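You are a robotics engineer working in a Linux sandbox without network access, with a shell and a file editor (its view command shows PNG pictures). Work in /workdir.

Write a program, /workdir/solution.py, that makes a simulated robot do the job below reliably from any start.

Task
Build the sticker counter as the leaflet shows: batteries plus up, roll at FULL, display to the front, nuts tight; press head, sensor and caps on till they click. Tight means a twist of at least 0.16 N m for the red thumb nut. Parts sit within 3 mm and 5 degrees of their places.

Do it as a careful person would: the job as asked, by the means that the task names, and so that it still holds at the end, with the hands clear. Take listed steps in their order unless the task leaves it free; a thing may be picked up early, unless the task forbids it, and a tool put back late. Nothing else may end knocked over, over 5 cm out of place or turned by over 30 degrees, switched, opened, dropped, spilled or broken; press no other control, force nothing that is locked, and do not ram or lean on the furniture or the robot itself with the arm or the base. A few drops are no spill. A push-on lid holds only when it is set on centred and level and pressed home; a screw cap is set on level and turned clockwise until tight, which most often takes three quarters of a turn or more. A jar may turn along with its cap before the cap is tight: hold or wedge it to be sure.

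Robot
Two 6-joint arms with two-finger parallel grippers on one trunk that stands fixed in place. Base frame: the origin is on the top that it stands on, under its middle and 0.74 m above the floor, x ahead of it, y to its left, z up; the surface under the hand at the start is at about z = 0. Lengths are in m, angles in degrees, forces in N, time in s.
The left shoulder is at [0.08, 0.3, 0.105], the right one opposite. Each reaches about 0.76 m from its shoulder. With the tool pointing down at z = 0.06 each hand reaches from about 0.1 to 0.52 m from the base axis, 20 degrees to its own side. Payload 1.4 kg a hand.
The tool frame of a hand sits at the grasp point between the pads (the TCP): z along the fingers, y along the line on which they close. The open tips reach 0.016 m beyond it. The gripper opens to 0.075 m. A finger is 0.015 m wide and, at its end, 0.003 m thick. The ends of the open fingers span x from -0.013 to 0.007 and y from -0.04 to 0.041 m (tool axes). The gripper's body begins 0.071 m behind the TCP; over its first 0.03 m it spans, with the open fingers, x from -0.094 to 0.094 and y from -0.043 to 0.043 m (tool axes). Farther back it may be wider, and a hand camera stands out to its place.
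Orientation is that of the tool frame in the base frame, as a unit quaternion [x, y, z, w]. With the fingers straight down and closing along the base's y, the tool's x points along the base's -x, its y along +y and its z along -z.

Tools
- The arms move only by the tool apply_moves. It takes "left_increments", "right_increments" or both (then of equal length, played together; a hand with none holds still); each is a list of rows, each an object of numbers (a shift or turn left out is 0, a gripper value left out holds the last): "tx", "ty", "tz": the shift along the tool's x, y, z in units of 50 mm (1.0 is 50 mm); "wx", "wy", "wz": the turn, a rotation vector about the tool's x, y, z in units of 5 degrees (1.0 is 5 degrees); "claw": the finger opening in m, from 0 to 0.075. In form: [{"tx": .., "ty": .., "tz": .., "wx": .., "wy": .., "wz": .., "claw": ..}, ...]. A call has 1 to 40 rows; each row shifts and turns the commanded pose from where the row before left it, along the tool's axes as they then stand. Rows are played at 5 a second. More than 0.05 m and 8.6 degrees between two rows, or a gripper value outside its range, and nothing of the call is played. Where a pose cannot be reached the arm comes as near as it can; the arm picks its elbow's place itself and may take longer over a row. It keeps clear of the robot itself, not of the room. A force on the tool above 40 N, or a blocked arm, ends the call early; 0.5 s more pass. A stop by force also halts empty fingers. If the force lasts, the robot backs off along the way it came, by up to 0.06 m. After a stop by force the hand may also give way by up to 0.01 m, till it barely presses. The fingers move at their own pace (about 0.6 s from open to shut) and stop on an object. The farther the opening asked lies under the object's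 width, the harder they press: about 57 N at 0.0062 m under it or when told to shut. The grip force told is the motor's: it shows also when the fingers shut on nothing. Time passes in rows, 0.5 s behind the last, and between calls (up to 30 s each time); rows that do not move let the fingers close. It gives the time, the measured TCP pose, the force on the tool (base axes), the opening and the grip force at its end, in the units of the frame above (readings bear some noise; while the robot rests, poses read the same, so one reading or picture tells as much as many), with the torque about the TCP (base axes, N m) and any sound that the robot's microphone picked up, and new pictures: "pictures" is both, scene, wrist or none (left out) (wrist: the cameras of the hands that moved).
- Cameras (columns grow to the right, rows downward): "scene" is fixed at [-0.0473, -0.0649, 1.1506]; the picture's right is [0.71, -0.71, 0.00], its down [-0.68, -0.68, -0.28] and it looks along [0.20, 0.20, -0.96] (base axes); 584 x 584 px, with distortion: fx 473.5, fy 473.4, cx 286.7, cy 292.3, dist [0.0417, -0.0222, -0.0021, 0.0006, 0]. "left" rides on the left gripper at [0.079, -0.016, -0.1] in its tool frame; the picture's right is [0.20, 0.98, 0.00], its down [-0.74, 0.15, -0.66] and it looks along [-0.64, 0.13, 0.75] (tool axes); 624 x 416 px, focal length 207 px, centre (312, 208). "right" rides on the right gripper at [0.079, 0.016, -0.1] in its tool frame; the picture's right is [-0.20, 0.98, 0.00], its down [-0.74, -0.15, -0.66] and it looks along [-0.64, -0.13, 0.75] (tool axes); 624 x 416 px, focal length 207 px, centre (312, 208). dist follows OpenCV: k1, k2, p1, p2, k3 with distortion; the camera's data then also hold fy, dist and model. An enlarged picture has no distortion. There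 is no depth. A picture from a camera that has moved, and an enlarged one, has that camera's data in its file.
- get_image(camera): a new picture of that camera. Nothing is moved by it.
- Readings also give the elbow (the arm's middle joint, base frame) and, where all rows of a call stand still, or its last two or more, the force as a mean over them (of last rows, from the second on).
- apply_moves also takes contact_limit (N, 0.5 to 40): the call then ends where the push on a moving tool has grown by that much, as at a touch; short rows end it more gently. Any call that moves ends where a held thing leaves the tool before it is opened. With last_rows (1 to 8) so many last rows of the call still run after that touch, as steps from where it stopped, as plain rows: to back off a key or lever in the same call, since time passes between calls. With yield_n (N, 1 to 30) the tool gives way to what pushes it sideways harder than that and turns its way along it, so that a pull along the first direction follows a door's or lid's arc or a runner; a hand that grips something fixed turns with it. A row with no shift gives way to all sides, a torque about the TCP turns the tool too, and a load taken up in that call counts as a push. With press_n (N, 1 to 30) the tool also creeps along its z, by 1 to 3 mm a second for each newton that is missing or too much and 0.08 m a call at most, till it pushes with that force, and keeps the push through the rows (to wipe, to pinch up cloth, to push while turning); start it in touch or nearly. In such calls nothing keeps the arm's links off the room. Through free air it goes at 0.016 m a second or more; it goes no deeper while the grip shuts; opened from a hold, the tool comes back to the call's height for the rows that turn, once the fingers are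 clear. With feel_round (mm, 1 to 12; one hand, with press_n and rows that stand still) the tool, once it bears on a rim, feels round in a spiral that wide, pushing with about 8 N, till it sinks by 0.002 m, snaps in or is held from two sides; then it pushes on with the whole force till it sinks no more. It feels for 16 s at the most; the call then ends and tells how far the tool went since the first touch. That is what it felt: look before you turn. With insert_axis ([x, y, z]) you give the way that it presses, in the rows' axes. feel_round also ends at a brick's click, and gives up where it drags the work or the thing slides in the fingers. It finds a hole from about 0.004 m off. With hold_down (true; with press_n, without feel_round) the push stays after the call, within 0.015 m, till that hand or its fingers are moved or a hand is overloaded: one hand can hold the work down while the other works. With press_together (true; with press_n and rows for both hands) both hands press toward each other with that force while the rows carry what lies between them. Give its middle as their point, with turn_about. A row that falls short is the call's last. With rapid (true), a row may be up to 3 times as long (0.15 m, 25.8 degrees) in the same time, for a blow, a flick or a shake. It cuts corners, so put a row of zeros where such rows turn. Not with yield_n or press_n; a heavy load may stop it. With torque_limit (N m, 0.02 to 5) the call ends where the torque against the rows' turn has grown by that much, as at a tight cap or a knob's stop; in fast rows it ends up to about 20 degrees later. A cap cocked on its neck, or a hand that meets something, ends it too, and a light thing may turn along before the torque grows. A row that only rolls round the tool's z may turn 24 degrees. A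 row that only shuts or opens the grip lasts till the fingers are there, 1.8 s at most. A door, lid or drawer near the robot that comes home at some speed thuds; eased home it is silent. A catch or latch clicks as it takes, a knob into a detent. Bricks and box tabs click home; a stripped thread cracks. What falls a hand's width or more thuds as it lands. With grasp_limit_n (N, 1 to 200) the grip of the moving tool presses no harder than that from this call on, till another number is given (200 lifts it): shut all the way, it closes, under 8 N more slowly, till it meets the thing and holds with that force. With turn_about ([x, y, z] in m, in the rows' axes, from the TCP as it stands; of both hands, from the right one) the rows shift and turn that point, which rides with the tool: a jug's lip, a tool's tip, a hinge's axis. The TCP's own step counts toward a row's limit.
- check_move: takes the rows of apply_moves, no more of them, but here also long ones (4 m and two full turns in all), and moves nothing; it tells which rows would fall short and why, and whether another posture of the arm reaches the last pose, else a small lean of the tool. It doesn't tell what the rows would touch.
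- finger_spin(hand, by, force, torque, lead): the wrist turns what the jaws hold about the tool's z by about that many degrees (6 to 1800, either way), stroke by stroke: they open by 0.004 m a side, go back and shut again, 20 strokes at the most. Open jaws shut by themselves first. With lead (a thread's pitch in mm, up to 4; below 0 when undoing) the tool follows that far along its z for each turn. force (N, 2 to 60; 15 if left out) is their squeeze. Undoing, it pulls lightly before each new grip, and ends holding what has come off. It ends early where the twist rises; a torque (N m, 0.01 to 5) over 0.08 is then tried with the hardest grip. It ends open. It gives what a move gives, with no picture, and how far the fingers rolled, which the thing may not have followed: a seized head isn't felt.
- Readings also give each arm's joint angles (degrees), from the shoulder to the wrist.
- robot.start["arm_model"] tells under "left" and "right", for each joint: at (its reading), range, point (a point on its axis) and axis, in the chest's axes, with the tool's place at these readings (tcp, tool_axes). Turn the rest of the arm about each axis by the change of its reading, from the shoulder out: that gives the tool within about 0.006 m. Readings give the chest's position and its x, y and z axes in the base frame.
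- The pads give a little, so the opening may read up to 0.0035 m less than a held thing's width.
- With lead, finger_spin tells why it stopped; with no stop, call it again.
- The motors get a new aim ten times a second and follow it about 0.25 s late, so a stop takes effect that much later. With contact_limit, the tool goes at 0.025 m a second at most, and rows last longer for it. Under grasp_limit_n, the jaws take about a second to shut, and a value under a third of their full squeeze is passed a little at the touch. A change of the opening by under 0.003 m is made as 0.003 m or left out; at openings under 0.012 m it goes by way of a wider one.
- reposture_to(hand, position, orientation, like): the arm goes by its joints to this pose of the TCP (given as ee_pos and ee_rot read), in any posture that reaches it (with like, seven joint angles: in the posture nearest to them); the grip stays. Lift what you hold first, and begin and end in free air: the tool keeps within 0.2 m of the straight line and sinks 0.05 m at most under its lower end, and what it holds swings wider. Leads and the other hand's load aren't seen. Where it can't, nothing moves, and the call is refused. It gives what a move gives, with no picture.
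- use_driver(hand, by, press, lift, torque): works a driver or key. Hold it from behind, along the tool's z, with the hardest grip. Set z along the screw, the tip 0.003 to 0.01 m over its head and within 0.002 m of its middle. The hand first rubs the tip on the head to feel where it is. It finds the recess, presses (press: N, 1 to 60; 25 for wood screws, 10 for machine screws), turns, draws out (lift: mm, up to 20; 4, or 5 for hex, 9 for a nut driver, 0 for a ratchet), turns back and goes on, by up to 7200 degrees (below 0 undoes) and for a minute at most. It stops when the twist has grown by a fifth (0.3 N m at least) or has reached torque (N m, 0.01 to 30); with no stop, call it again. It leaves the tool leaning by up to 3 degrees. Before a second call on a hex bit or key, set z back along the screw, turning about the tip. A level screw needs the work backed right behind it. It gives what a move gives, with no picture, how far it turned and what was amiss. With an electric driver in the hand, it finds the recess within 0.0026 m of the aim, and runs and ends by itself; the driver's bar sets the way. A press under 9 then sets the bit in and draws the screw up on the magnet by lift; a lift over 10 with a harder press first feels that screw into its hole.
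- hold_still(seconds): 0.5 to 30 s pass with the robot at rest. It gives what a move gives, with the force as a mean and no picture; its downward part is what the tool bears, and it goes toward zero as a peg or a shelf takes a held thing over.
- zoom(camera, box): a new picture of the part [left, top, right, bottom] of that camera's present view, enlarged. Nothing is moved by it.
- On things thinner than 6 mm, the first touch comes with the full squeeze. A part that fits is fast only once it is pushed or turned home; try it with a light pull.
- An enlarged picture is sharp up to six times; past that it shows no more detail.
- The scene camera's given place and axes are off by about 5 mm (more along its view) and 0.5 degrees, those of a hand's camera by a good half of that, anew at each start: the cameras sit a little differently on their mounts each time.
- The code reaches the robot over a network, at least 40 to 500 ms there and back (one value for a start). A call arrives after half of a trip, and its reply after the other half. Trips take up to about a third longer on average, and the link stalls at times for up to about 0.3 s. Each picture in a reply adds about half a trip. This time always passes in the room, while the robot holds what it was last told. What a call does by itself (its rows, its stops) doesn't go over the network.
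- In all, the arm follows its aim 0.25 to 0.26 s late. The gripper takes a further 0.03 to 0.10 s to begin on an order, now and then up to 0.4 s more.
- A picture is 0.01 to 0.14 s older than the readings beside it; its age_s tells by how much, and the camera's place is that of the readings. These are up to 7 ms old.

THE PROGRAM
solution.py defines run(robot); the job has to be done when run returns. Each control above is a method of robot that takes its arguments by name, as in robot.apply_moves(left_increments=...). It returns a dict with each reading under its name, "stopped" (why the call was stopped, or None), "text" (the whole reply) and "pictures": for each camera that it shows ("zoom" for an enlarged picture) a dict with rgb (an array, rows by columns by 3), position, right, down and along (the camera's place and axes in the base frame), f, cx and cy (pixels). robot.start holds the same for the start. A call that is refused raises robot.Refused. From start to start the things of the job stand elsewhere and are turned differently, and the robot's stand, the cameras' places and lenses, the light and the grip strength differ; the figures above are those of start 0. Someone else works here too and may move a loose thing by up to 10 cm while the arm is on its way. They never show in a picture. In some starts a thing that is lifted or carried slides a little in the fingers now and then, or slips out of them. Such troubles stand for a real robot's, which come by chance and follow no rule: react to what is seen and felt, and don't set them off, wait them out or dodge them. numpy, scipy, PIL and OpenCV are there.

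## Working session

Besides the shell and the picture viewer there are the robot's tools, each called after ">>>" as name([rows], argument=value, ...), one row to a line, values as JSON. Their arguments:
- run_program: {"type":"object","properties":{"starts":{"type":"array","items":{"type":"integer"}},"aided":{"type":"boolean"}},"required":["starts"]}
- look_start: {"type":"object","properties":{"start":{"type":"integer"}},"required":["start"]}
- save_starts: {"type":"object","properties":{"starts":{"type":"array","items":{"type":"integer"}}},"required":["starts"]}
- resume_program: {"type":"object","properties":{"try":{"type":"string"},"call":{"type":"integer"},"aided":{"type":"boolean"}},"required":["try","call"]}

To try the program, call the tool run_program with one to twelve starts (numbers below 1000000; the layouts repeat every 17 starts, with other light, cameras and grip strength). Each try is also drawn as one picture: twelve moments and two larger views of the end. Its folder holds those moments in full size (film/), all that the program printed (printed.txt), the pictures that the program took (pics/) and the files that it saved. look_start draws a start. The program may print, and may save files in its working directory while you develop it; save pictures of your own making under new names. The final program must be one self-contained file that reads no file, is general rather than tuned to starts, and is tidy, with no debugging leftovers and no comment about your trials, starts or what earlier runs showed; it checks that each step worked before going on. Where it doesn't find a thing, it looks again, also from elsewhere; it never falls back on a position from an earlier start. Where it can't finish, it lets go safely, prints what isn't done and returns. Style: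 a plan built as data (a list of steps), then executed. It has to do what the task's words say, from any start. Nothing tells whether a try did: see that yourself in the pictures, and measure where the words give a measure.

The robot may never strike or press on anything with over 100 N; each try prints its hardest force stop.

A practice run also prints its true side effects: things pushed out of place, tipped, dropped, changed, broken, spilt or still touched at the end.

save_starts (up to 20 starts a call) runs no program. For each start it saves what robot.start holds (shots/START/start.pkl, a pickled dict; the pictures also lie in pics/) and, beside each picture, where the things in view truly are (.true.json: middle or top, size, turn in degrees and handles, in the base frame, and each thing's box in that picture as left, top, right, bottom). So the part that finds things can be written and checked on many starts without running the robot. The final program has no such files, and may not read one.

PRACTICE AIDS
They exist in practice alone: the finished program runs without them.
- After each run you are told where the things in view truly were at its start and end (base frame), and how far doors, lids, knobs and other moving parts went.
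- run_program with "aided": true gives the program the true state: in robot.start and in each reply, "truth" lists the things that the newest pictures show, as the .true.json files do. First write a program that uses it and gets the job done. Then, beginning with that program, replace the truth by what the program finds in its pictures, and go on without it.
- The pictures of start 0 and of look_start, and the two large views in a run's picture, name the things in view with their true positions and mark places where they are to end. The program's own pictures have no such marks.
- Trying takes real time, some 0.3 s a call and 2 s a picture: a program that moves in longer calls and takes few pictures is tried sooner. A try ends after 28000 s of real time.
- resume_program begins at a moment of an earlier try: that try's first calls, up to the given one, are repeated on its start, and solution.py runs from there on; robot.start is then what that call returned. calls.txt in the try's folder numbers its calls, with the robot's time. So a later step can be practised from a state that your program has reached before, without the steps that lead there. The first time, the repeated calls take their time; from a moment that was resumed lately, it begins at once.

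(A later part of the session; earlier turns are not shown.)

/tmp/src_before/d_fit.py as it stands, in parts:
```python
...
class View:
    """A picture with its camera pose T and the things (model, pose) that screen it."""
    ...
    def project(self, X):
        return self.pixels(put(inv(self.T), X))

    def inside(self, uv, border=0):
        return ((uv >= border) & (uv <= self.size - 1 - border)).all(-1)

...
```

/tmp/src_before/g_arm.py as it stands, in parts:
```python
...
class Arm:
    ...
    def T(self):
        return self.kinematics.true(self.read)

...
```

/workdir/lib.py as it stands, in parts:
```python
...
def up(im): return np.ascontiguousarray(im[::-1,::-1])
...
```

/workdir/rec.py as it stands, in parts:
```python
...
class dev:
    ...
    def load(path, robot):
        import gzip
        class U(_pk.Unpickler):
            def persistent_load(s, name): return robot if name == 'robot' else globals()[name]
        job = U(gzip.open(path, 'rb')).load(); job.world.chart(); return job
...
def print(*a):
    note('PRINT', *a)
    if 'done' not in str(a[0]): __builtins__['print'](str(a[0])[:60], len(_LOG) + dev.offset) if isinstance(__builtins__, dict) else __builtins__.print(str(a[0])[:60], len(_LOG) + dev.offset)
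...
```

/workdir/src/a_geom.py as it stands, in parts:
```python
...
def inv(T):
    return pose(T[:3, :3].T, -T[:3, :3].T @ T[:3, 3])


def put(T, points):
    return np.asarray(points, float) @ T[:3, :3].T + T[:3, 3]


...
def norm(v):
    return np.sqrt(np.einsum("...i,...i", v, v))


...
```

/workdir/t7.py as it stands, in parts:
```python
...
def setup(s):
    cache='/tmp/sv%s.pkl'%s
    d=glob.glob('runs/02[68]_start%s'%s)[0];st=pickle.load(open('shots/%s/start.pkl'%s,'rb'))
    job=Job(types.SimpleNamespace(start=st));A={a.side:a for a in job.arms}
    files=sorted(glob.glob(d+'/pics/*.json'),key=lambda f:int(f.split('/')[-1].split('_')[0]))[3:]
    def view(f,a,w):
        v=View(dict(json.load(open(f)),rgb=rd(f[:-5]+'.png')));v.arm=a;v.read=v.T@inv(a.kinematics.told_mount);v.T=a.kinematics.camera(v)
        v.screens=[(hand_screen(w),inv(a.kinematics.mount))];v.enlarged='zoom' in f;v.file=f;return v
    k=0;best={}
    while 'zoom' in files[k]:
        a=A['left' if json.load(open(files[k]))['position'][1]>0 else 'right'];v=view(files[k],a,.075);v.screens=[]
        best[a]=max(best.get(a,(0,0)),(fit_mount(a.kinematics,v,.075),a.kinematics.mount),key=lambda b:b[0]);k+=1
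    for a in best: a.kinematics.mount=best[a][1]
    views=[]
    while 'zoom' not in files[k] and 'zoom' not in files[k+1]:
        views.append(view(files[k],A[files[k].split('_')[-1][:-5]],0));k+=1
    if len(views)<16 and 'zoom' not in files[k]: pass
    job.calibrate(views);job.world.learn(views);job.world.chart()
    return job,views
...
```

```bash
cd /workdir; cat > t13.py <<'E'
import sys,json
from lib import *
d='runs/032_start89';P=np.array([.447,.178,.024]);ims=[]
files=sorted(glob.glob(d+'/pics/*.json'),key=lambda f:int(f.split('/')[-1].split('_')[0]))
for f in files:
    n=int(f.split('/')[-1].split('_')[0]);j=json.load(open(f))
    if n<290 or 'position' not in j: continue
    v=View(dict(j,rgb=np.zeros((416,624,3))));u=v.project(P)
    if not v.inside(u,20) or put(inv(v.T),P)[2]<.05 or norm(v.T[:3,3]-P)>.26: continue
    r=int(.07*v.f/norm(v.T[:3,3]-P));im=up(cv2.resize(cv2.getRectSubPix(cv2.imread(f[:-5]+'.png'),(2*r,2*r),(float(u[0]),float(u[1]))),(230,230)));cv2.putText(im,f.split('/')[-1][:-5],(3,18),0,.5,(0,255,255),1);ims.append(im)
print(len(ims));ims=ims[:32];ims+=[0*ims[0]]*(-len(ims)%8)
cv2.imwrite('v/a.png',np.vstack([np.hstack(ims[k:k+8]) for k in range(0,len(ims),8)]))
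fs=sorted(glob.glob('/workdir/runs/032_start87/pics/*.png'),key=lambda f:int(f.split('/')[-1].split('_')[0]))
fs=[f for f in fs if 45<int(f.split('/')[-1].split('_')[0])<150 and 'zoom' in f][:18]
ims=[]
for f in fs:
    im=up(cv2.resize(cv2.imread(f),(312,208)));cv2.putText(im,f.split('/')[-1],(3,14),0,.5,(0,255,255),1);ims.append(im)
ims+=[0*ims[0]]*(-len(ims)%6)
cv2.imwrite('/workdir/v/b.png',np.vstack([np.hstack(ims[k:k+6]) for k in range(0,len(ims),6)]))
E
python3 t13.py; cat src/i_plan.py
```

```text
40

# ---------------------------------------------------------------- planning routes and grasps

PINCH = np.array([0, 0, 10 * MM])  # where in the tool a part's axis passes
LEANS = np.array([0, 5, 10, 15, 20, 27, 35, 41, 47, 53, 59, -7, -15, -25, -31, -35, -42]) * DEG
YAWS = np.arange(-180, 180, 15) * DEG
PARK = (0.22, 0.31, 0.17, 0, 10)  # where the left hand waits (x, y, z in m, heading and lean in degrees)


def look_pose(side, x, y, z, yaw, lean):
    """A pose of the left hand, mirrored for the right one."""
    return pose(tool_rot(SIDE[side] * yaw * DEG, lean * DEG), (x, SIDE[side] * y, z))


def arm_clearance(world, arm, q, X, but=(), idle=None, low=0.0):
    """How near the wrist and the tool's points X come to anything in each posture q; the fingertips may go lower by low.
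    The other hand is at the pose idle, or else parked."""
    if idle is None:
        idle = look_pose("left" if arm.side == "right" else "right", *PARK)
    frames = arm.kinematics.frames(q)
    P = np.concatenate([put_each(frames[-1] @ arm.kinematics.turn, X), put_each(frames[3], WRIST)], -2)
    over_table = P[..., 2] + np.r_[low * (X[:, 2] > -0.03), np.zeros(len(WRIST))]
    return np.minimum(np.minimum(world.clearance(P, but, [(IDLE_HAND, idle)]), over_table).min(-1), body_gap(arm.side, q))


def can_stand(world, arm, T, gap):
    q = arm.kinematics.joints_for(T)
    return joint_margin(q) > 0 and arm_clearance(world, arm, q, hand_points(0)) > gap


def ways_out(kinematics, q):
    """Postures by which an arm can leave the posture q: raised at the shoulder, or moved up and outward."""
    T = kinematics.pose_at(q)
    out = unit((T[:3, 3] - shoulder(kinematics.side)) * [1, 1, 0])
    moved = [kinematics.joints_for(shifted(T, up * UP + far * out)) for up, far in ((0.08, 0), (0.05, 0.07), (0.12, 0.1))]
    return [q - [0, by * DEG, 0, 0, 0, 0] for by in (0, 6, 12, 20, 30)] + [to if joint_margin(to) > 0 else q for to in moved]


def detours(kinematics, start, end):
    """Series of postures that an arm can pass between two, the plainest first."""
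    leave, come = ways_out(kinematics, start), ways_out(kinematics, end)
    folded = np.r_[(start[0] + end[0]) / 2, np.array([-15, 105, 65, 0, 0]) * DEG]
    for middle in ([], [folded]):
        for a, b in ((0, 0), (1, 1), (2, 2), (0, 2), (2, 0), (3, 3), (1, 3), (3, 1), (4, 4),
                     (5, 5), (6, 2), (2, 6), (6, 6), (7, 7)):
            yield [leave[a], *middle, come[b]]
    dice = np.random.default_rng(0)
    for a, b in dice.integers(len(leave), size=(150, 2)):
        middle = leave[a] + dice.random(6) * (come[b] - leave[a]) + dice.normal(0, 10 * DEG, 6)
        if joint_margin(middle) > 0:
            yield [leave[a], middle, come[b]]


def route(world, arm, goal, width, idle):
    """Joint angles that lead the hand and its load to the goal, clear of all things."""
    start, end = arm.kinematics.joints_for(arm.T), arm.kinematics.joints_for(goal)
    X = np.r_[hand_points(max(width, arm.width)), put(arm.load.grip, arm.load.points()) if arm.load else np.zeros((0, 3))]
    best = (np.inf, 1, None)
    for k, stops in enumerate(detours(arm.kinematics, start, end) if joint_margin(end) > 0 else ()):
        legs = [np.linspace(p, q, 1 + int(np.ceil(abs(q - p).max() / (2 * DEG))))[1:]
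                for p, q in zip([start, *stops], [*stops, end])]
        joints = np.concatenate([[start], *legs])
        gone = np.r_[0, np.cumsum(norm(np.diff(forward(arm.side, joints)[:, :3, 3], axis=0)))]
        for stride in (5, 1):
            some = np.r_[0:len(joints) - 1:stride, -1]
            gap = arm_clearance(world, arm, joints[some], X, idle=idle)
            need = np.minimum(0.025, np.minimum(gap[0] + 0.2 * gone, gap[-1] + 0.2 * (gone[-1] - gone)) - 0.002)[some]
            danger = max(min(gap[0], gap[-1], 0.005) - gap.min() - 0.002, 0)
            lack = (need - gap).max() + 0.1 * (danger > 0) + danger
            if lack >= best[0]:
                break
        else:
            best = (lack, danger, joints)
        if best[0] <= 0.0001 * k:
            break
    note('   route', k, 'short %.1f ends %.1f %.1f' % (best[0] / MM, gap[0] / MM, gap[-1] / MM))
    if best[1] > 0:
        world.awkward.append(goal)
        raise Awkward("there is no clear way")
    return best[2]


def tool_at(kind, T, spin, lean):
    """The pose of the tool that holds a part at T; spin and lean are its heading and its lean as the part has them."""
    R, (across, along) = tool_rot(spin, lean), abs(np.array([np.sin(lean), np.cos(lean)]))
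    height = min(GRASPS[kind].tip + 6 * along + 6.3 * across, KINDS[kind].height - 2 * across**2)
    tool = T @ pose(R, (height if np.cos(lean) > 0 else KINDS[kind].height - height) * MM * UP - R @ PINCH)
    return shifted(tool, max(underside(kind, T) + 2 * MM - put(tool, FINGERTIPS)[:, 2].min(), 0) * UP)


def stance_costs(world, arm, poses, rise, width, but, least=1.5 * MM):
    """The cost of working at each tool pose and on the way up from it; infinite where that can't be done."""
    heights, X = np.linspace(0, rise, 2 + int(rise / 0.035)), hand_points(width)
    q = arm.kinematics.joints_for(np.stack([shifted(poses, height * UP) for height in heights], 1))
    margin, gap = joint_margin(q).min(1), np.zeros(len(poses))
    able = (margin > 2 * DEG) & (put_each(poses, X)[..., 2].min(1) > 0)
    if able.any():
        gap[able] = arm_clearance(world, arm, q[able], X, but, low=FAR).min(1)
    cost = (3 * ((0.014 - gap).clip(0) / 0.01) ** 2 + ((10 * DEG - margin).clip(0) / (7 * DEG)) ** 2
            + ((q[:, 0, 2] - 137 * DEG).clip(0) / (3 * DEG)) ** 2
            + (q[:, 0, 4] / (35 * DEG)) ** 2 + (q[:, 0, 5] / (160 * DEG)) ** 2
            + sum(6 * np.exp(-(((poses - T)[:, :2] / [0.5, 0.5, 0.5, 0.03]) ** 2).sum((1, 2))) for T in world.awkward))
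    return np.where(able & (gap > least), cost, np.inf)


def width_of(kind, face):
    widths = GRASPS[kind].widths
    return widths[face % len(widths)] * MM


def lift_of(kind, T):
    """How far the hand goes straight down to a part at T, and up again; from the base, the part has to clear the spindles."""
    if not stands(T):
        return 0.04 + underside(kind, T) / 2
    return max((KINDS[kind].height - GRASPS[kind].tip + 15) * MM, 0.035, (0.108 - T[2, 3]) * (T[2, 3] > 0.012))


def slack_of(kind, T):
    """How far askew a part may be put down and still fall into the pose T."""
    half = half_size(kind)
    return min(0.6 * np.arctan2(half[1], half[2]), 20 * DEG) if abs(T[2, 2]) > 0.5 else 20 * DEG


# A way to hold a part at the pose rest: the arm's number, the face of the part that the hand heads for and the hand's
# lean; slack: by how much the lean of the grip in which the part comes may differ; width: the part's between the
# fingers; opening: that of the fingers round it; tool: the tool's pose on the part.
STANCE = np.dtype([("cost", float), ("arm", int), ("face", int), ("lean", float), ("slack", float), ("width", float),
                   ("opening", float), ("rest", float, (4, 4)), ("tool", float, (4, 4))])


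def stances(world, arms, part, T, rise=None):
    """The good ways to hold a part that rests at T or, with a rise, is fitted there: the best for each arm, face and lean."""
    kind, up, found = part.kind, T[2, :3], []
    if kind in BOXES:
        choices = [(face, [face * np.pi / 2]) for face in range(4)]
    else:
        choices = [(0, YAWS)] if abs(up[2]) > 0.97 else [(0, [np.arctan2(up[1], up[0]) + turn]) for turn in (0, np.pi)]
    for face, spins in choices:
        ahead, across, _ = up @ rot(UP * spins[0])
        if abs(across) > 0.25:
            continue
        leans = LEANS if rise is None else LEANS[abs(LEANS) < 48 * DEG]
        own_leans = wrap(leans - np.arctan2(ahead * (len(spins) == 1), up[2]))
        poses = np.array([[tool_at(kind, T, spin, lean) for spin in spins] for lean in own_leans])
        width, slack = width_of(kind, face), slack_of(kind, T) if rise is None else 0
        opening = min(width + (PLAY if rise is None else RELEASE), 0.075)
        for a, arm in enumerate(arms):
            costs = stance_costs(world, arm, np.concatenate(poses), rise or lift_of(kind, T), opening, [part])
            costs = costs.reshape(len(leans), -1) + (leans[:, None] / (50 * DEG if rise is None else 12 * DEG)) ** 2
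            found += [(cost.min(), a, face, lean, slack, width, opening, T, inv(T) @ tools[cost.argmin()])
                      for cost, lean, tools in zip(costs, own_leans, poses) if np.isfinite(cost.min())]
    return np.array(found, STANCE).view(np.recarray)


def cramped_stances(world, arms, part):
    """Ways to get hold of a part that is hemmed in, the best first: by any two sides, near its top, also off its middle."""
    kind, T, found = part.kind, part.T, []
    middle, top = middle_of(kind, T), extent(kind, T, UP)
    any_way = kind not in BOXES and abs(T[2, 2]) > 0.9
    axis = T[:3, 2 if abs(T[2, 2]) < 0.5 else 0]
    for yaw in YAWS if any_way else np.arctan2(axis[1], axis[0]) + np.arange(4) * np.pi / 2:
        ahead, across = rot(UP * yaw).T[:2]
        width = width_of(kind, 0) if any_way else 2 * extent(kind, T, across)
        flank = kind not in BOXES and abs(ahead @ T[:3, 2]) > 0.7
        slide = 0.6 * extent(kind, T, ahead) * (flank or kind in BOXES)
        pinch = middle + UP * max(min(3 * MM, top) if flank else top - 4 * MM, 8 * MM - top)
        choices = grid(np.unique([-slide, 0, slide]), np.array([0, 15, 30, 45, -15, -30]) * DEG)
        poses = np.array([pose(tool_rot(yaw, lean), pinch + by * ahead - tool_rot(yaw, lean) @ PINCH) for by, lean in choices])
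        for a, arm in enumerate(arms if width < 0.068 else ()):
            costs = stance_costs(world, arm, poses, lift_of(kind, T), width + RELEASE, [part], -2 * MM)
            costs += ((choices / [0.03, 50 * DEG]) ** 2).sum(1)
            if np.isfinite(costs.min()):
                found.append((costs.min(), a, -1, 0, 0, width, width + RELEASE, T, inv(T) @ poses[costs.argmin()]))
    return np.array(sorted(found, key=lambda stance: stance[0]), STANCE).view(np.recarray)


def joined(lists):
    return np.concatenate([np.zeros(0, STANCE), *lists]).view(np.recarray)


Carry = namedtuple("Carry", "cost start end")


def best_carry(starts, ends):
    if not len(starts) or not len(ends):
        return Carry(np.inf, None, None)
    askew = abs(wrap(starts.lean[:, None] - ends.lean)) / (ends.slack + 2 * DEG)
    fits = (starts.arm[:, None] == ends.arm) & (starts.face[:, None] == ends.face) & (askew <= 1)
    cost = np.where(fits, starts.cost[:, None] + ends.cost + 3 * askew, np.inf)
    i, j = np.unravel_index(cost.argmin(), cost.shape)
    return Carry(cost[i, j], starts[i], ends[j])


def free_spots(world, part, goal, count):
    """Roomy places on the table that the arm nearest to the part and the one nearest to its goal reach well."""
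    X = grid(np.arange(0.1, 0.56, 0.01), np.arange(-0.6, 0.6, 0.01), [0.008])
    radius = part.radius if stands(part.T) else max(half_size(part.kind))
    around = X[:, None] + np.r_[circle(12) * (radius + 0.005), circle(6) * radius / 2]
    room = world.clearance(around, [part]).min(1)
    merit = np.where((room > 0.012) & world.bare[cell_of(around)].all(1), room, -np.inf)
    for end, easy in ((part.T, 0.42), (goal, 0.36)):
        out = norm((X - shoulder("left" if end[1, 3] > 0 else "right"))[:, :2])
        merit -= 0.25 * ((out - easy).clip(0) + (0.22 - out).clip(0)) + 0.01 * norm(X - end[:3, 3])
    for _ in range(count):
        spot = X[merit.argmax()]
        if np.isfinite(merit.max()):
            yield spot * [1, 1, 0]
        merit[norm(X - spot) < 0.05] = -np.inf


def halts(world, arms, part, goal, tipped):
    """The stances at places on the table where a part can be put down on its way: standing or, if tipped, lying too."""
    poses = [T for k, spot in enumerate(free_spots(world, part, goal, 6))
             for way in rests(part.kind, spot, 30, 5 * (tipped and k < 2 and part.kind not in DISCS))
             for T in way if T[2, 2] > -0.5]
    return [halt for halt in (stances(world, arms, part, T) for T in poses) if len(halt)]


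def carry_aside(world, arms, part, start):
    """The carry that takes a part to a free spot as it lies."""
    poses = np.array([settled(part.kind, upright(0, 0, 0, yaw) @ start.rest, spot)
                      for spot in free_spots(world, part, world.base.T, 4) for yaw in YAWS[::2]])
    if not len(poses):
        return Carry(np.inf, None, None)
    costs = stance_costs(world, arms[start.arm], poses @ start.tool, lift_of(part.kind, poses[0]), start.opening, [part])
    end = joined([[start]])[0]
    end.rest, end.slack = poses[costs.argmin()], 20 * DEG
    return Carry(start.cost + costs.min(), start, end)


def plan_carry(world, arms, part, goal, rise):
    """The first carry of the best series that takes a part to its goal, however it lies."""
    ways = [part.T]
    if part.kind in TUBES and not stands(part.T):
        ways.append(overturned(part.kind, part.T))
    starts, last = joined(stances(world, arms, part, T) for T in ways), stances(world, arms, part, goal, rise)
    best = best_carry(starts, last)
    note('   direct %.1f' % best.cost, len(starts), len(last))
    for tipped in (False, True)[:1 + (not stands(part.T))]:
        if best.cost > (30 if tipped else 6) and len(starts) and len(last):
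            stops, ends = halts(world, arms, part, goal, tipped), last
            for _ in range(1 + (not stands(part.T)) + tipped):
                onward = [halt.copy() for halt in stops]
                for halt in onward:
                    halt.cost += 3 + best_carry(halt, ends).cost
                ends = joined([last] + [halt[np.isfinite(halt.cost)] for halt in onward])
            best = best_carry(starts, ends)
    if np.isinf(best.cost) and len(last):
        aside = [carry_aside(world, arms, part, start) for start in cramped_stances(world, arms, part)[:4]]
        best = min([best, *aside], key=lambda carry: carry.cost)
    if np.isinf(best.cost):
        raise DeadEnd(f"no hand can bring the {part.kind} to its place")
    note('   chosen %.1f' % best.cost, *[f'{arms[s.arm].side} f{s.face} {heading(s.rest @ s.tool) / DEG:.0f} {s.lean / DEG:.0f}' for s in best[1:]], best.end.rest[:3, 3] / MM, best.end.rest[:3, 2])
    return best


def plan_unload(world, arms, arm):
    """The stance in which a held part is best put down, which may be where it was picked up."""
    part, origin = arm.load, arm.load.stance.rest
    from_table = underside(part.kind, origin) < 0.01 and world.bare[cell_of(origin[:3, 3])]
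    back = [stances(world, arms, part, origin)] if from_table else []
    held = joined([[part.stance]])
    held.lean = np.arctan2(-part.grip[0, 2], -part.grip[2, 2])
    for tipped in (False, True) if part.stance.face >= 0 else ():
        ends = joined(back + halts(world, arms, part, world.base.T, tipped))
        ends.cost += 15 * norm(ends.rest[:, :2, 3] - arm.T[:2, 3])
        best = best_carry(held, ends)
        if np.isfinite(best.cost):
            return best.end
    aside = carry_aside(world, arms, part, part.stance)
    if np.isinf(aside.cost):
        raise Setback(f"there is no place to put the {part.kind} down")
    return aside.end


def plan_strokes(world, arms, nut, T):
    """The arm and the lean that turn a nut at T farthest in one go, and the headings on the way, clockwise."""
    runs = []
    for arm, lean in itertools.product(arms, LEANS[:8]):
        out = T[:3, 3] - shoulder(arm.side)
        yaws = np.arctan2(out[1], out[0]) - heading(T) + np.arange(112, -113, -8) * DEG
        poses = np.array([tool_at("nut", T, yaw, lean) for yaw in yaws])
        able = stance_costs(world, arm, poses, 0.03, width_of("nut", 0) + RELEASE, [nut]) < 6
        runs += [(arm, lean, yaws[list(run)]) for ok, run in itertools.groupby(range(len(yaws)), lambda k: able[k]) if ok]
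    runs = [run for run in runs if len(run[2]) > 4]
    if not runs:
        raise Setback("no hand can turn the nut")
    return max(runs, key=lambda run: np.ptp(run[2]) * (1 - run[1]))


def viewpoint(world, arms, place, radius, along=None):
    """An arm and a tool pose that give a good look at a place, if asked along a given direction or against it."""
    best = (np.inf, None, None)
    choices = grid(YAWS, np.array([0, 15, 30]) * DEG, [-0.03, 0.03, 0.09, 0.16], [0.11, 0.15, 0.19])
    poses = np.array([pose(tool_rot(yaw, lean), place * [1, 1, 0] + rot(UP * yaw) @ [-back, 0, z])
                      for yaw, lean, back, z in choices])
    for arm in (arm for arm in arms if arm.load is None):
        eyes, q = poses @ arm.kinematics.mount, arm.kinematics.joints_for(poses)
        sight = place - eyes[:, :3, 3]
        X = put_each(np.linalg.inv(eyes), np.r_[[place], place + radius * grid(*[[-1, 1]] * 3)])
        shown = arm.lens.inside(arm.lens.pixels(X), 10)
        able = shown[:, 0] & (X[:, 0, 1] < 0.02 * X[:, 0, 2]) & (joint_margin(q) > 4 * DEG)
        if able.any():
            rays = place - np.linspace(0.04, 0.12, 9)[:, None] * unit(sight)[:, None]
            cost = norm(sight) / 0.04 + (sight[:, :2] ** 2).sum(1) / sight[:, 2] ** 2 + 6 * (~shown).mean(1)
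            cost += 4 * (world.clearance(rays).min(1) < 0.003) + (0 if along is None else 12 * (1 - abs(unit(sight) @ along)))
            able[able] = arm_clearance(world, arm, q[able], hand_points(0)) > 0.025
            k = np.where(able, cost, np.inf).argmin()
            if able[k] and cost[k] < best[0]:
                best = (cost[k], arm, poses[k])
    return best[1:]
```

View /workdir/v/a.png

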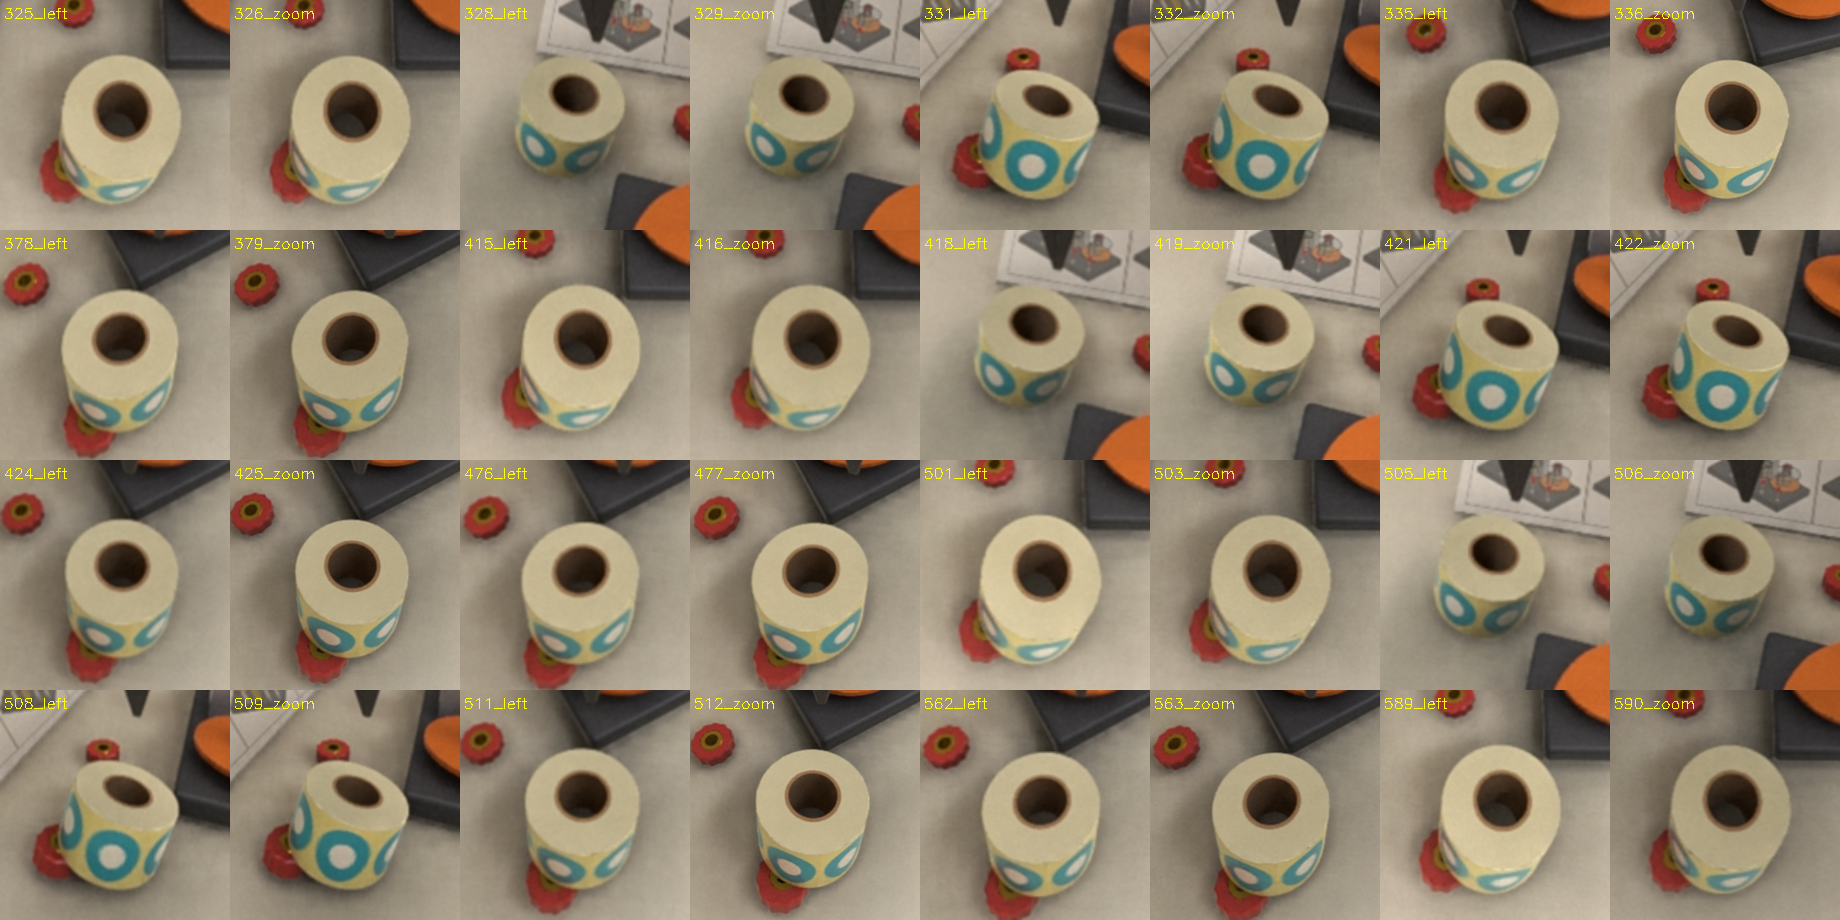

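View /workdir/v/b.png

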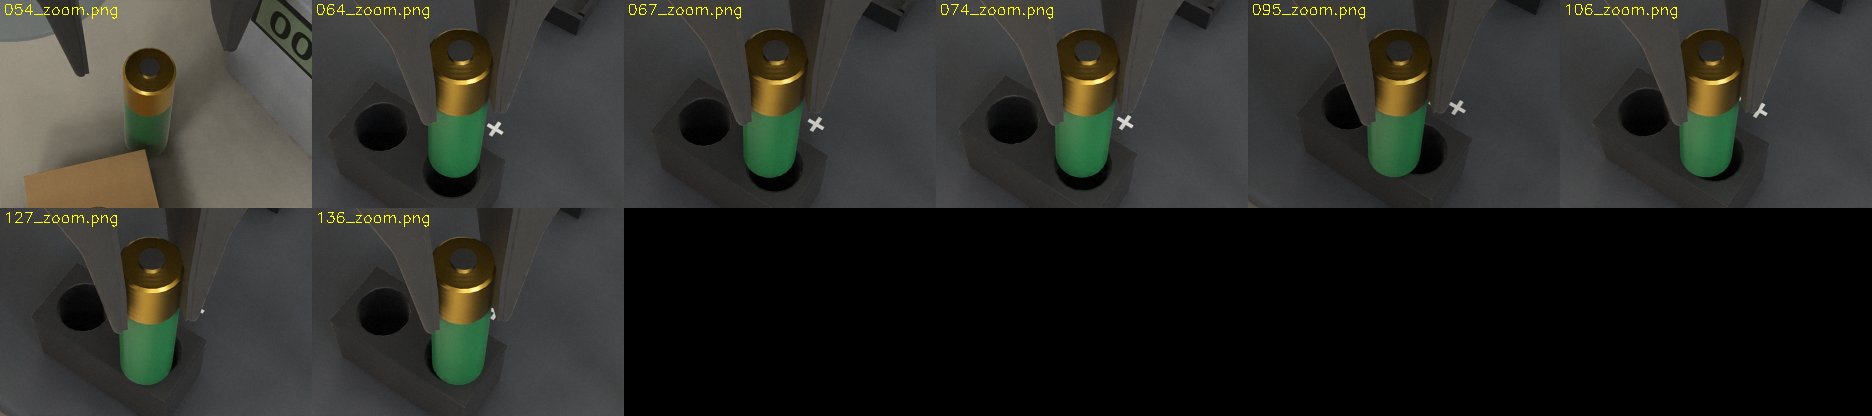

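```bash
cd /workdir && cmp solution.py old/solution_030.py && echo same && cat disp2.py && cat bat2.py && cat bat3.py && ls runs | grep 032
```

```text
same
# best picture of the head's front, from a tidy run: disp2.py RUN start:x,y,deg ...
import sys,json
from lib import *
ims=[]
for spec in sys.argv[2:]:
    s,b=spec.split(':');x,y,deg=map(float,b.split(','));B=upright(x,y,0,deg*DEG);d='runs/%s_start%s'%(sys.argv[1],s)
    P=put(B,[0,.0265,.068]);files=sorted(glob.glob(d+'/pics/*.json'),key=lambda f:int(f.split('/')[-1].split('_')[0]));best=(0,None)
    for f in files[int(.4*len(files)):]:
        j=json.load(open(f));j=j.get('camera',j) if isinstance(j.get('camera'),dict) else j
        if 'position' not in j: continue
        v=View(dict(j,rgb=np.zeros((416,624,3))));e=put(inv(B),v.T[:3,3])-[0,.0265,.068];m=-unit(e)[1]*min(v.f,500)/norm(e)
        uv=v.project(put(B,grid([-.04,.04],[.0265],[.05,.09])))
        if m>best[0] and v.inside(uv,15).all() and (uv[:,1]<250).all() and put(inv(v.T),P)[2]>.05: best=(m,f[:-5]+'.png',v)
    v=best[2];u=v.project(P);r=int(.085*v.f/norm(v.T[:3,3]-P))
    im=up(cv2.resize(cv2.getRectSubPix(cv2.imread(best[1]),(2*r,2*r),(float(u[0]),float(u[1]))),(300,300)));cv2.putText(im,s,(3,18),0,.6,(0,255,255),2);ims.append(im)
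ims+=[0*ims[0]]*(-len(ims)%6)
cv2.imwrite('v/a.png',np.vstack([np.hstack(ims[k:k+6]) for k in range(0,len(ims),6)]))
# batteries in the holder, and the last cap, from a tidy run
import sys,json
from lib import *
ims=[];ends=[]
for spec in sys.argv[2:]:
    s,b=spec.split(':');x,y,deg=map(float,b.split(','));B=upright(x,y,0,deg*DEG);d='runs/%s_start%s'%(sys.argv[1],s)
    P=put(B,[0,.042,.062]);files=sorted(glob.glob(d+'/pics/*.json'),key=lambda f:int(f.split('/')[-1].split('_')[0]));best=(0,None)
    for f in files[:int(.45*len(files))]:
        j=json.load(open(f))
        if 'position' not in j or j['f']<300: continue
        v=View(dict(j,rgb=np.zeros((416,624,3))));uv=v.project(put(B,grid([-.012,.012],[.042],[.05,.07])))
        if not v.inside(uv,0).all(): continue
        im=cv2.imread(f[:-5]+'.png');r=int(.045*v.f/norm(v.T[:3,3]-P));u=v.project(P)
        im=cv2.resize(cv2.getRectSubPix(im,(2*r,2*r),(float(u[0]),float(u[1]))),(200,200));c=np.float32(im)+5
        m=((c[...,1]/c[...,2]>1.25)|(c[...,2]/c[...,0]>1.6)&(c[...,2]/c[...,1]<1.35))[40:160,40:160].mean()
        if m>best[0]: best=(m,up(im))
    im=best[1] if best[0] else np.zeros((200,200,3),np.uint8);cv2.putText(im,s,(3,18),0,.6,(0,255,255),2);ims.append(im)
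    ends.append(up(cv2.resize(cv2.imread(files[-1][:-5]+'.png')[:,104:520],(200,200))))
ims+=[0*ims[0]]*(-len(ims)%6);ends+=[0*ims[0]]*(-len(ends)%6);ims+=ends
cv2.imwrite('v/a.png',np.vstack([np.hstack(ims[k:k+6]) for k in range(0,len(ims),6)]))
# the last views of the battery holder before the head goes on
import sys,json
from lib import *
rows=[]
for spec in sys.argv[2:]:
    s,b=spec.split(':');x,y,deg=map(float,b.split(','));B=upright(x,y,0,deg*DEG);d='runs/%s_start%s'%(sys.argv[1],s)
    P=put(B,[0,.042,.062]);files=sorted(glob.glob(d+'/pics/*.json'),key=lambda f:int(f.split('/')[-1].split('_')[0]));best=(0,None)
    for f in files[:int(.55*len(files))]:
        j=json.load(open(f))
        if 'position' not in j: continue
        v=View(dict(j,rgb=np.zeros((416,624,3))))
        uv=v.project(put(B,grid([-.012,.012],[.042],[.05,.07])))
        if not v.inside(uv,0).all() or put(inv(v.T),P)[2]<.05: continue
        im=cv2.imread(f[:-5]+'.png');r=int(.04*v.f/norm(v.T[:3,3]-P));u=v.project(P)
        im=cv2.resize(cv2.getRectSubPix(im,(2*r,2*r),(float(u[0]),float(u[1]))),(250,250));c=np.float32(im)+5
        g=np.uint8((c[...,1]/c[...,2]>1.25)&(c[...,1]/c[...,0]>1.1));n,l,st,_=cv2.connectedComponentsWithStats(cv2.erode(g,None))
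        a=sorted(st[1:,4])[::-1]+[0,0];m=a[1]*min(r,60)
        if m>best[0]: best=(m,up(im))
    im=best[1] if best[0] else np.zeros((250,250,3),np.uint8);im=np.uint8(255*(im/255.)**.7);cv2.putText(im,s,(3,18),0,.6,(0,255,255),2);rows.append(im)
rows+=[0*rows[0]]*(-len(rows)%4)
cv2.imwrite('v/a.png',np.vstack([np.hstack(rows[k:k+4]) for k in range(0,len(rows),4)]))
032_start85
032_start86
032_start87
032_start88
032_start89
032_start90
032_start91
032_start92
032_start93
032_start94
032_start96
032_start97
```

```bash
cd /workdir && B="85:0.335,0.12,-90 86:0.344,0.127,-89 87:0.292,0.076,-1 88:0.335,0.12,-90 90:0.33,0.036,-88 91:0.337,0.123,-90 92:0.229,-0.029,2 93:0.353,-0.249,-89 94:0.343,-0.181,-89 96:0.349,-0.181,-92 97:0.329,-0.012,-89"; python3 disp2.py 032 $B && cp v/a.png v/disp.png; python3 bat2.py 032 $B && cp v/a.png v/bat2.png; python3 bat3.py 032 $B && cp v/a.png v/bat3.png; ls runs/032_start90
```

```text
calls.txt
film
film.png
pics
printed.txt
solution.py
```

View /workdir/v/disp.png

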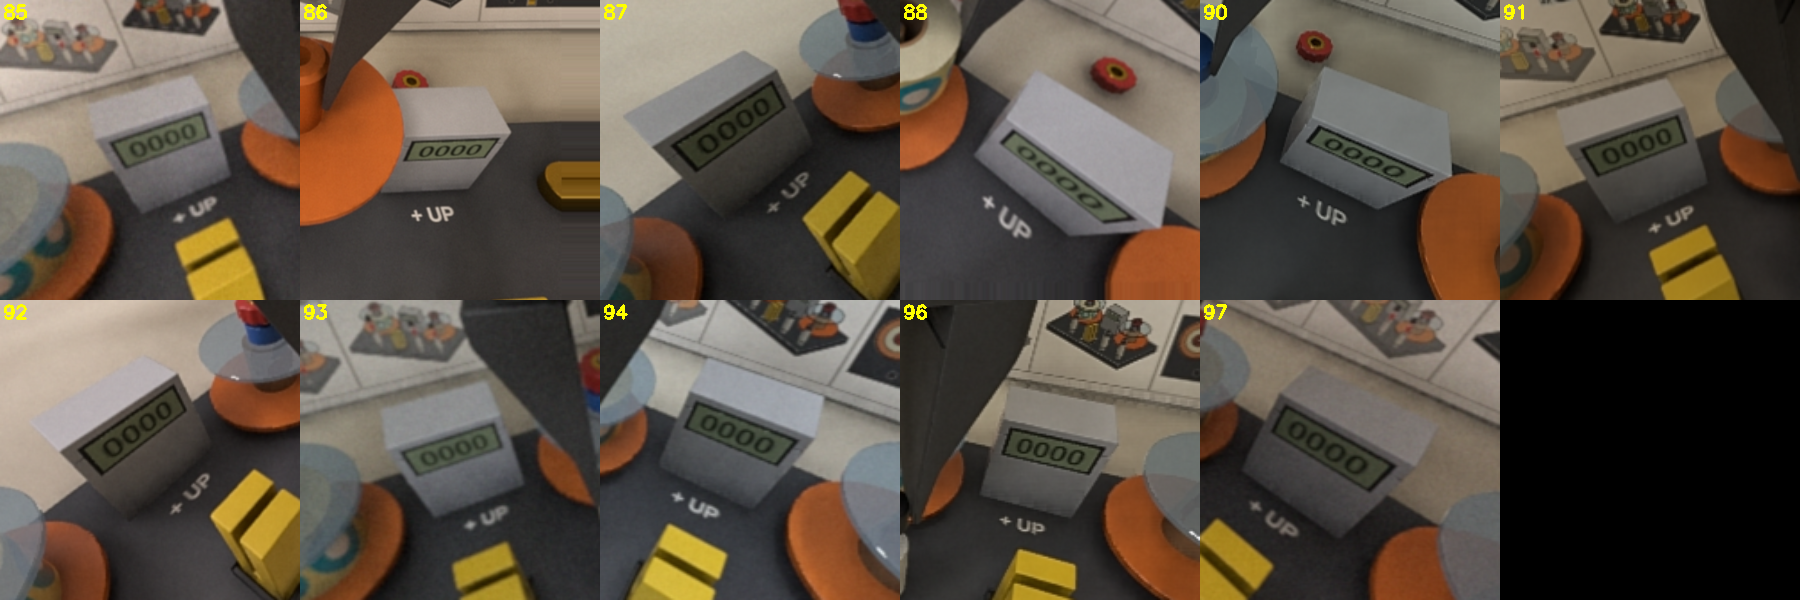

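View /workdir/v/bat2.png

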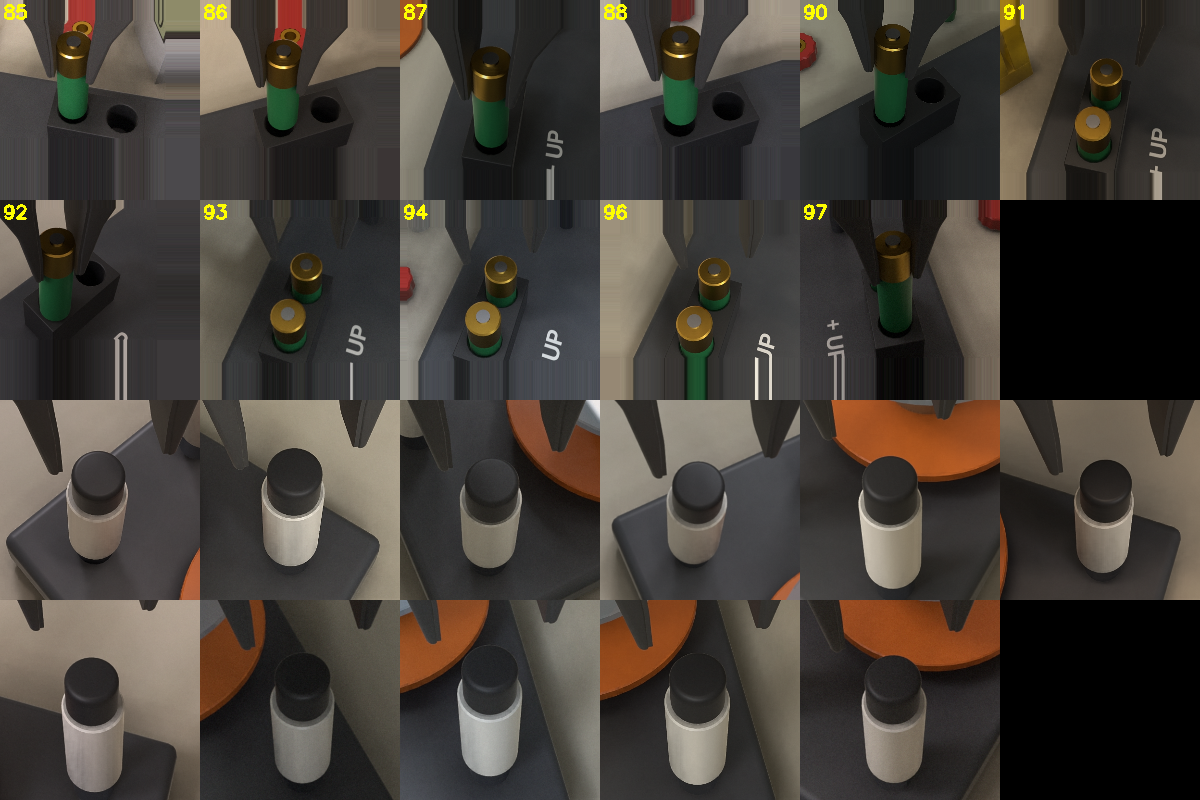

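View /workdir/v/bat3.png

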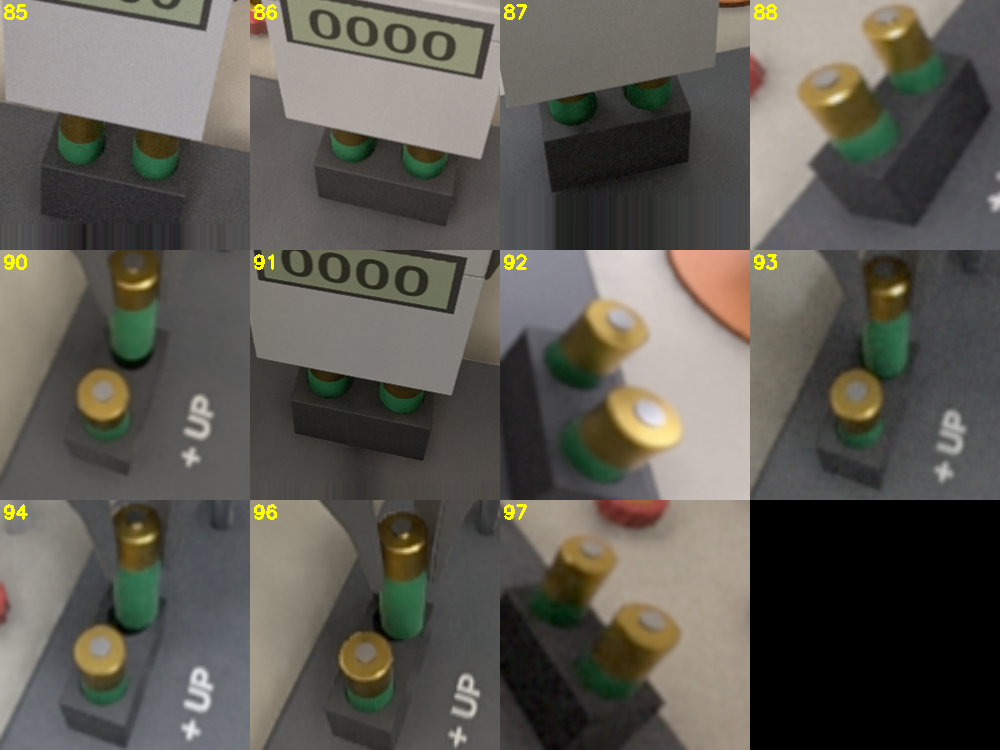

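```bash
cd /workdir && ls runs/032_start90/film runs/032_start96/film; cat runs/032_start90/printed.txt | tail -30; cat runs/032_start96/printed.txt | tail -30
```

```text
runs/032_start90/film:
00_0s.png
01_43s.png
02_127s.png
03_183s.png
04_259s.png
05_362s.png
06_566s.png
07_786s.png
08_973s.png
09_1145s.png
10_1418s.png
11_1609s.png

runs/032_start96/film:
00_0s.png
01_42s.png
02_104s.png
03_155s.png
04_218s.png
05_303s.png
06_467s.png
07_645s.png
08_843s.png
09_990s.png
10_1157s.png
11_1316s.png
battery 1: done
battery 2: done
sensor: done
head: done
bush 1: done
bush 2: done
platter 1: done
platter 2: done
full roll: done
empty core: done
flange 1: done
flange 2: done
nut 1: done
nut 2: done
roller 1: done
roller 2: done
roller 3: done
cap 1: done
cap 2: done
cap 3: done
The sticker counter is built.
battery 1: done
battery 2: done
sensor: done
head: done
bush 1: done
bush 2: done
platter 1: done
platter 2: done
full roll: done
empty core: done
flange 1: done
flange 2: done
nut 1: done
nut 2: done
roller 1: done
roller 2: done
roller 3: done
cap 1: done
cap 2: done
cap 3: done
The sticker counter is built.
```

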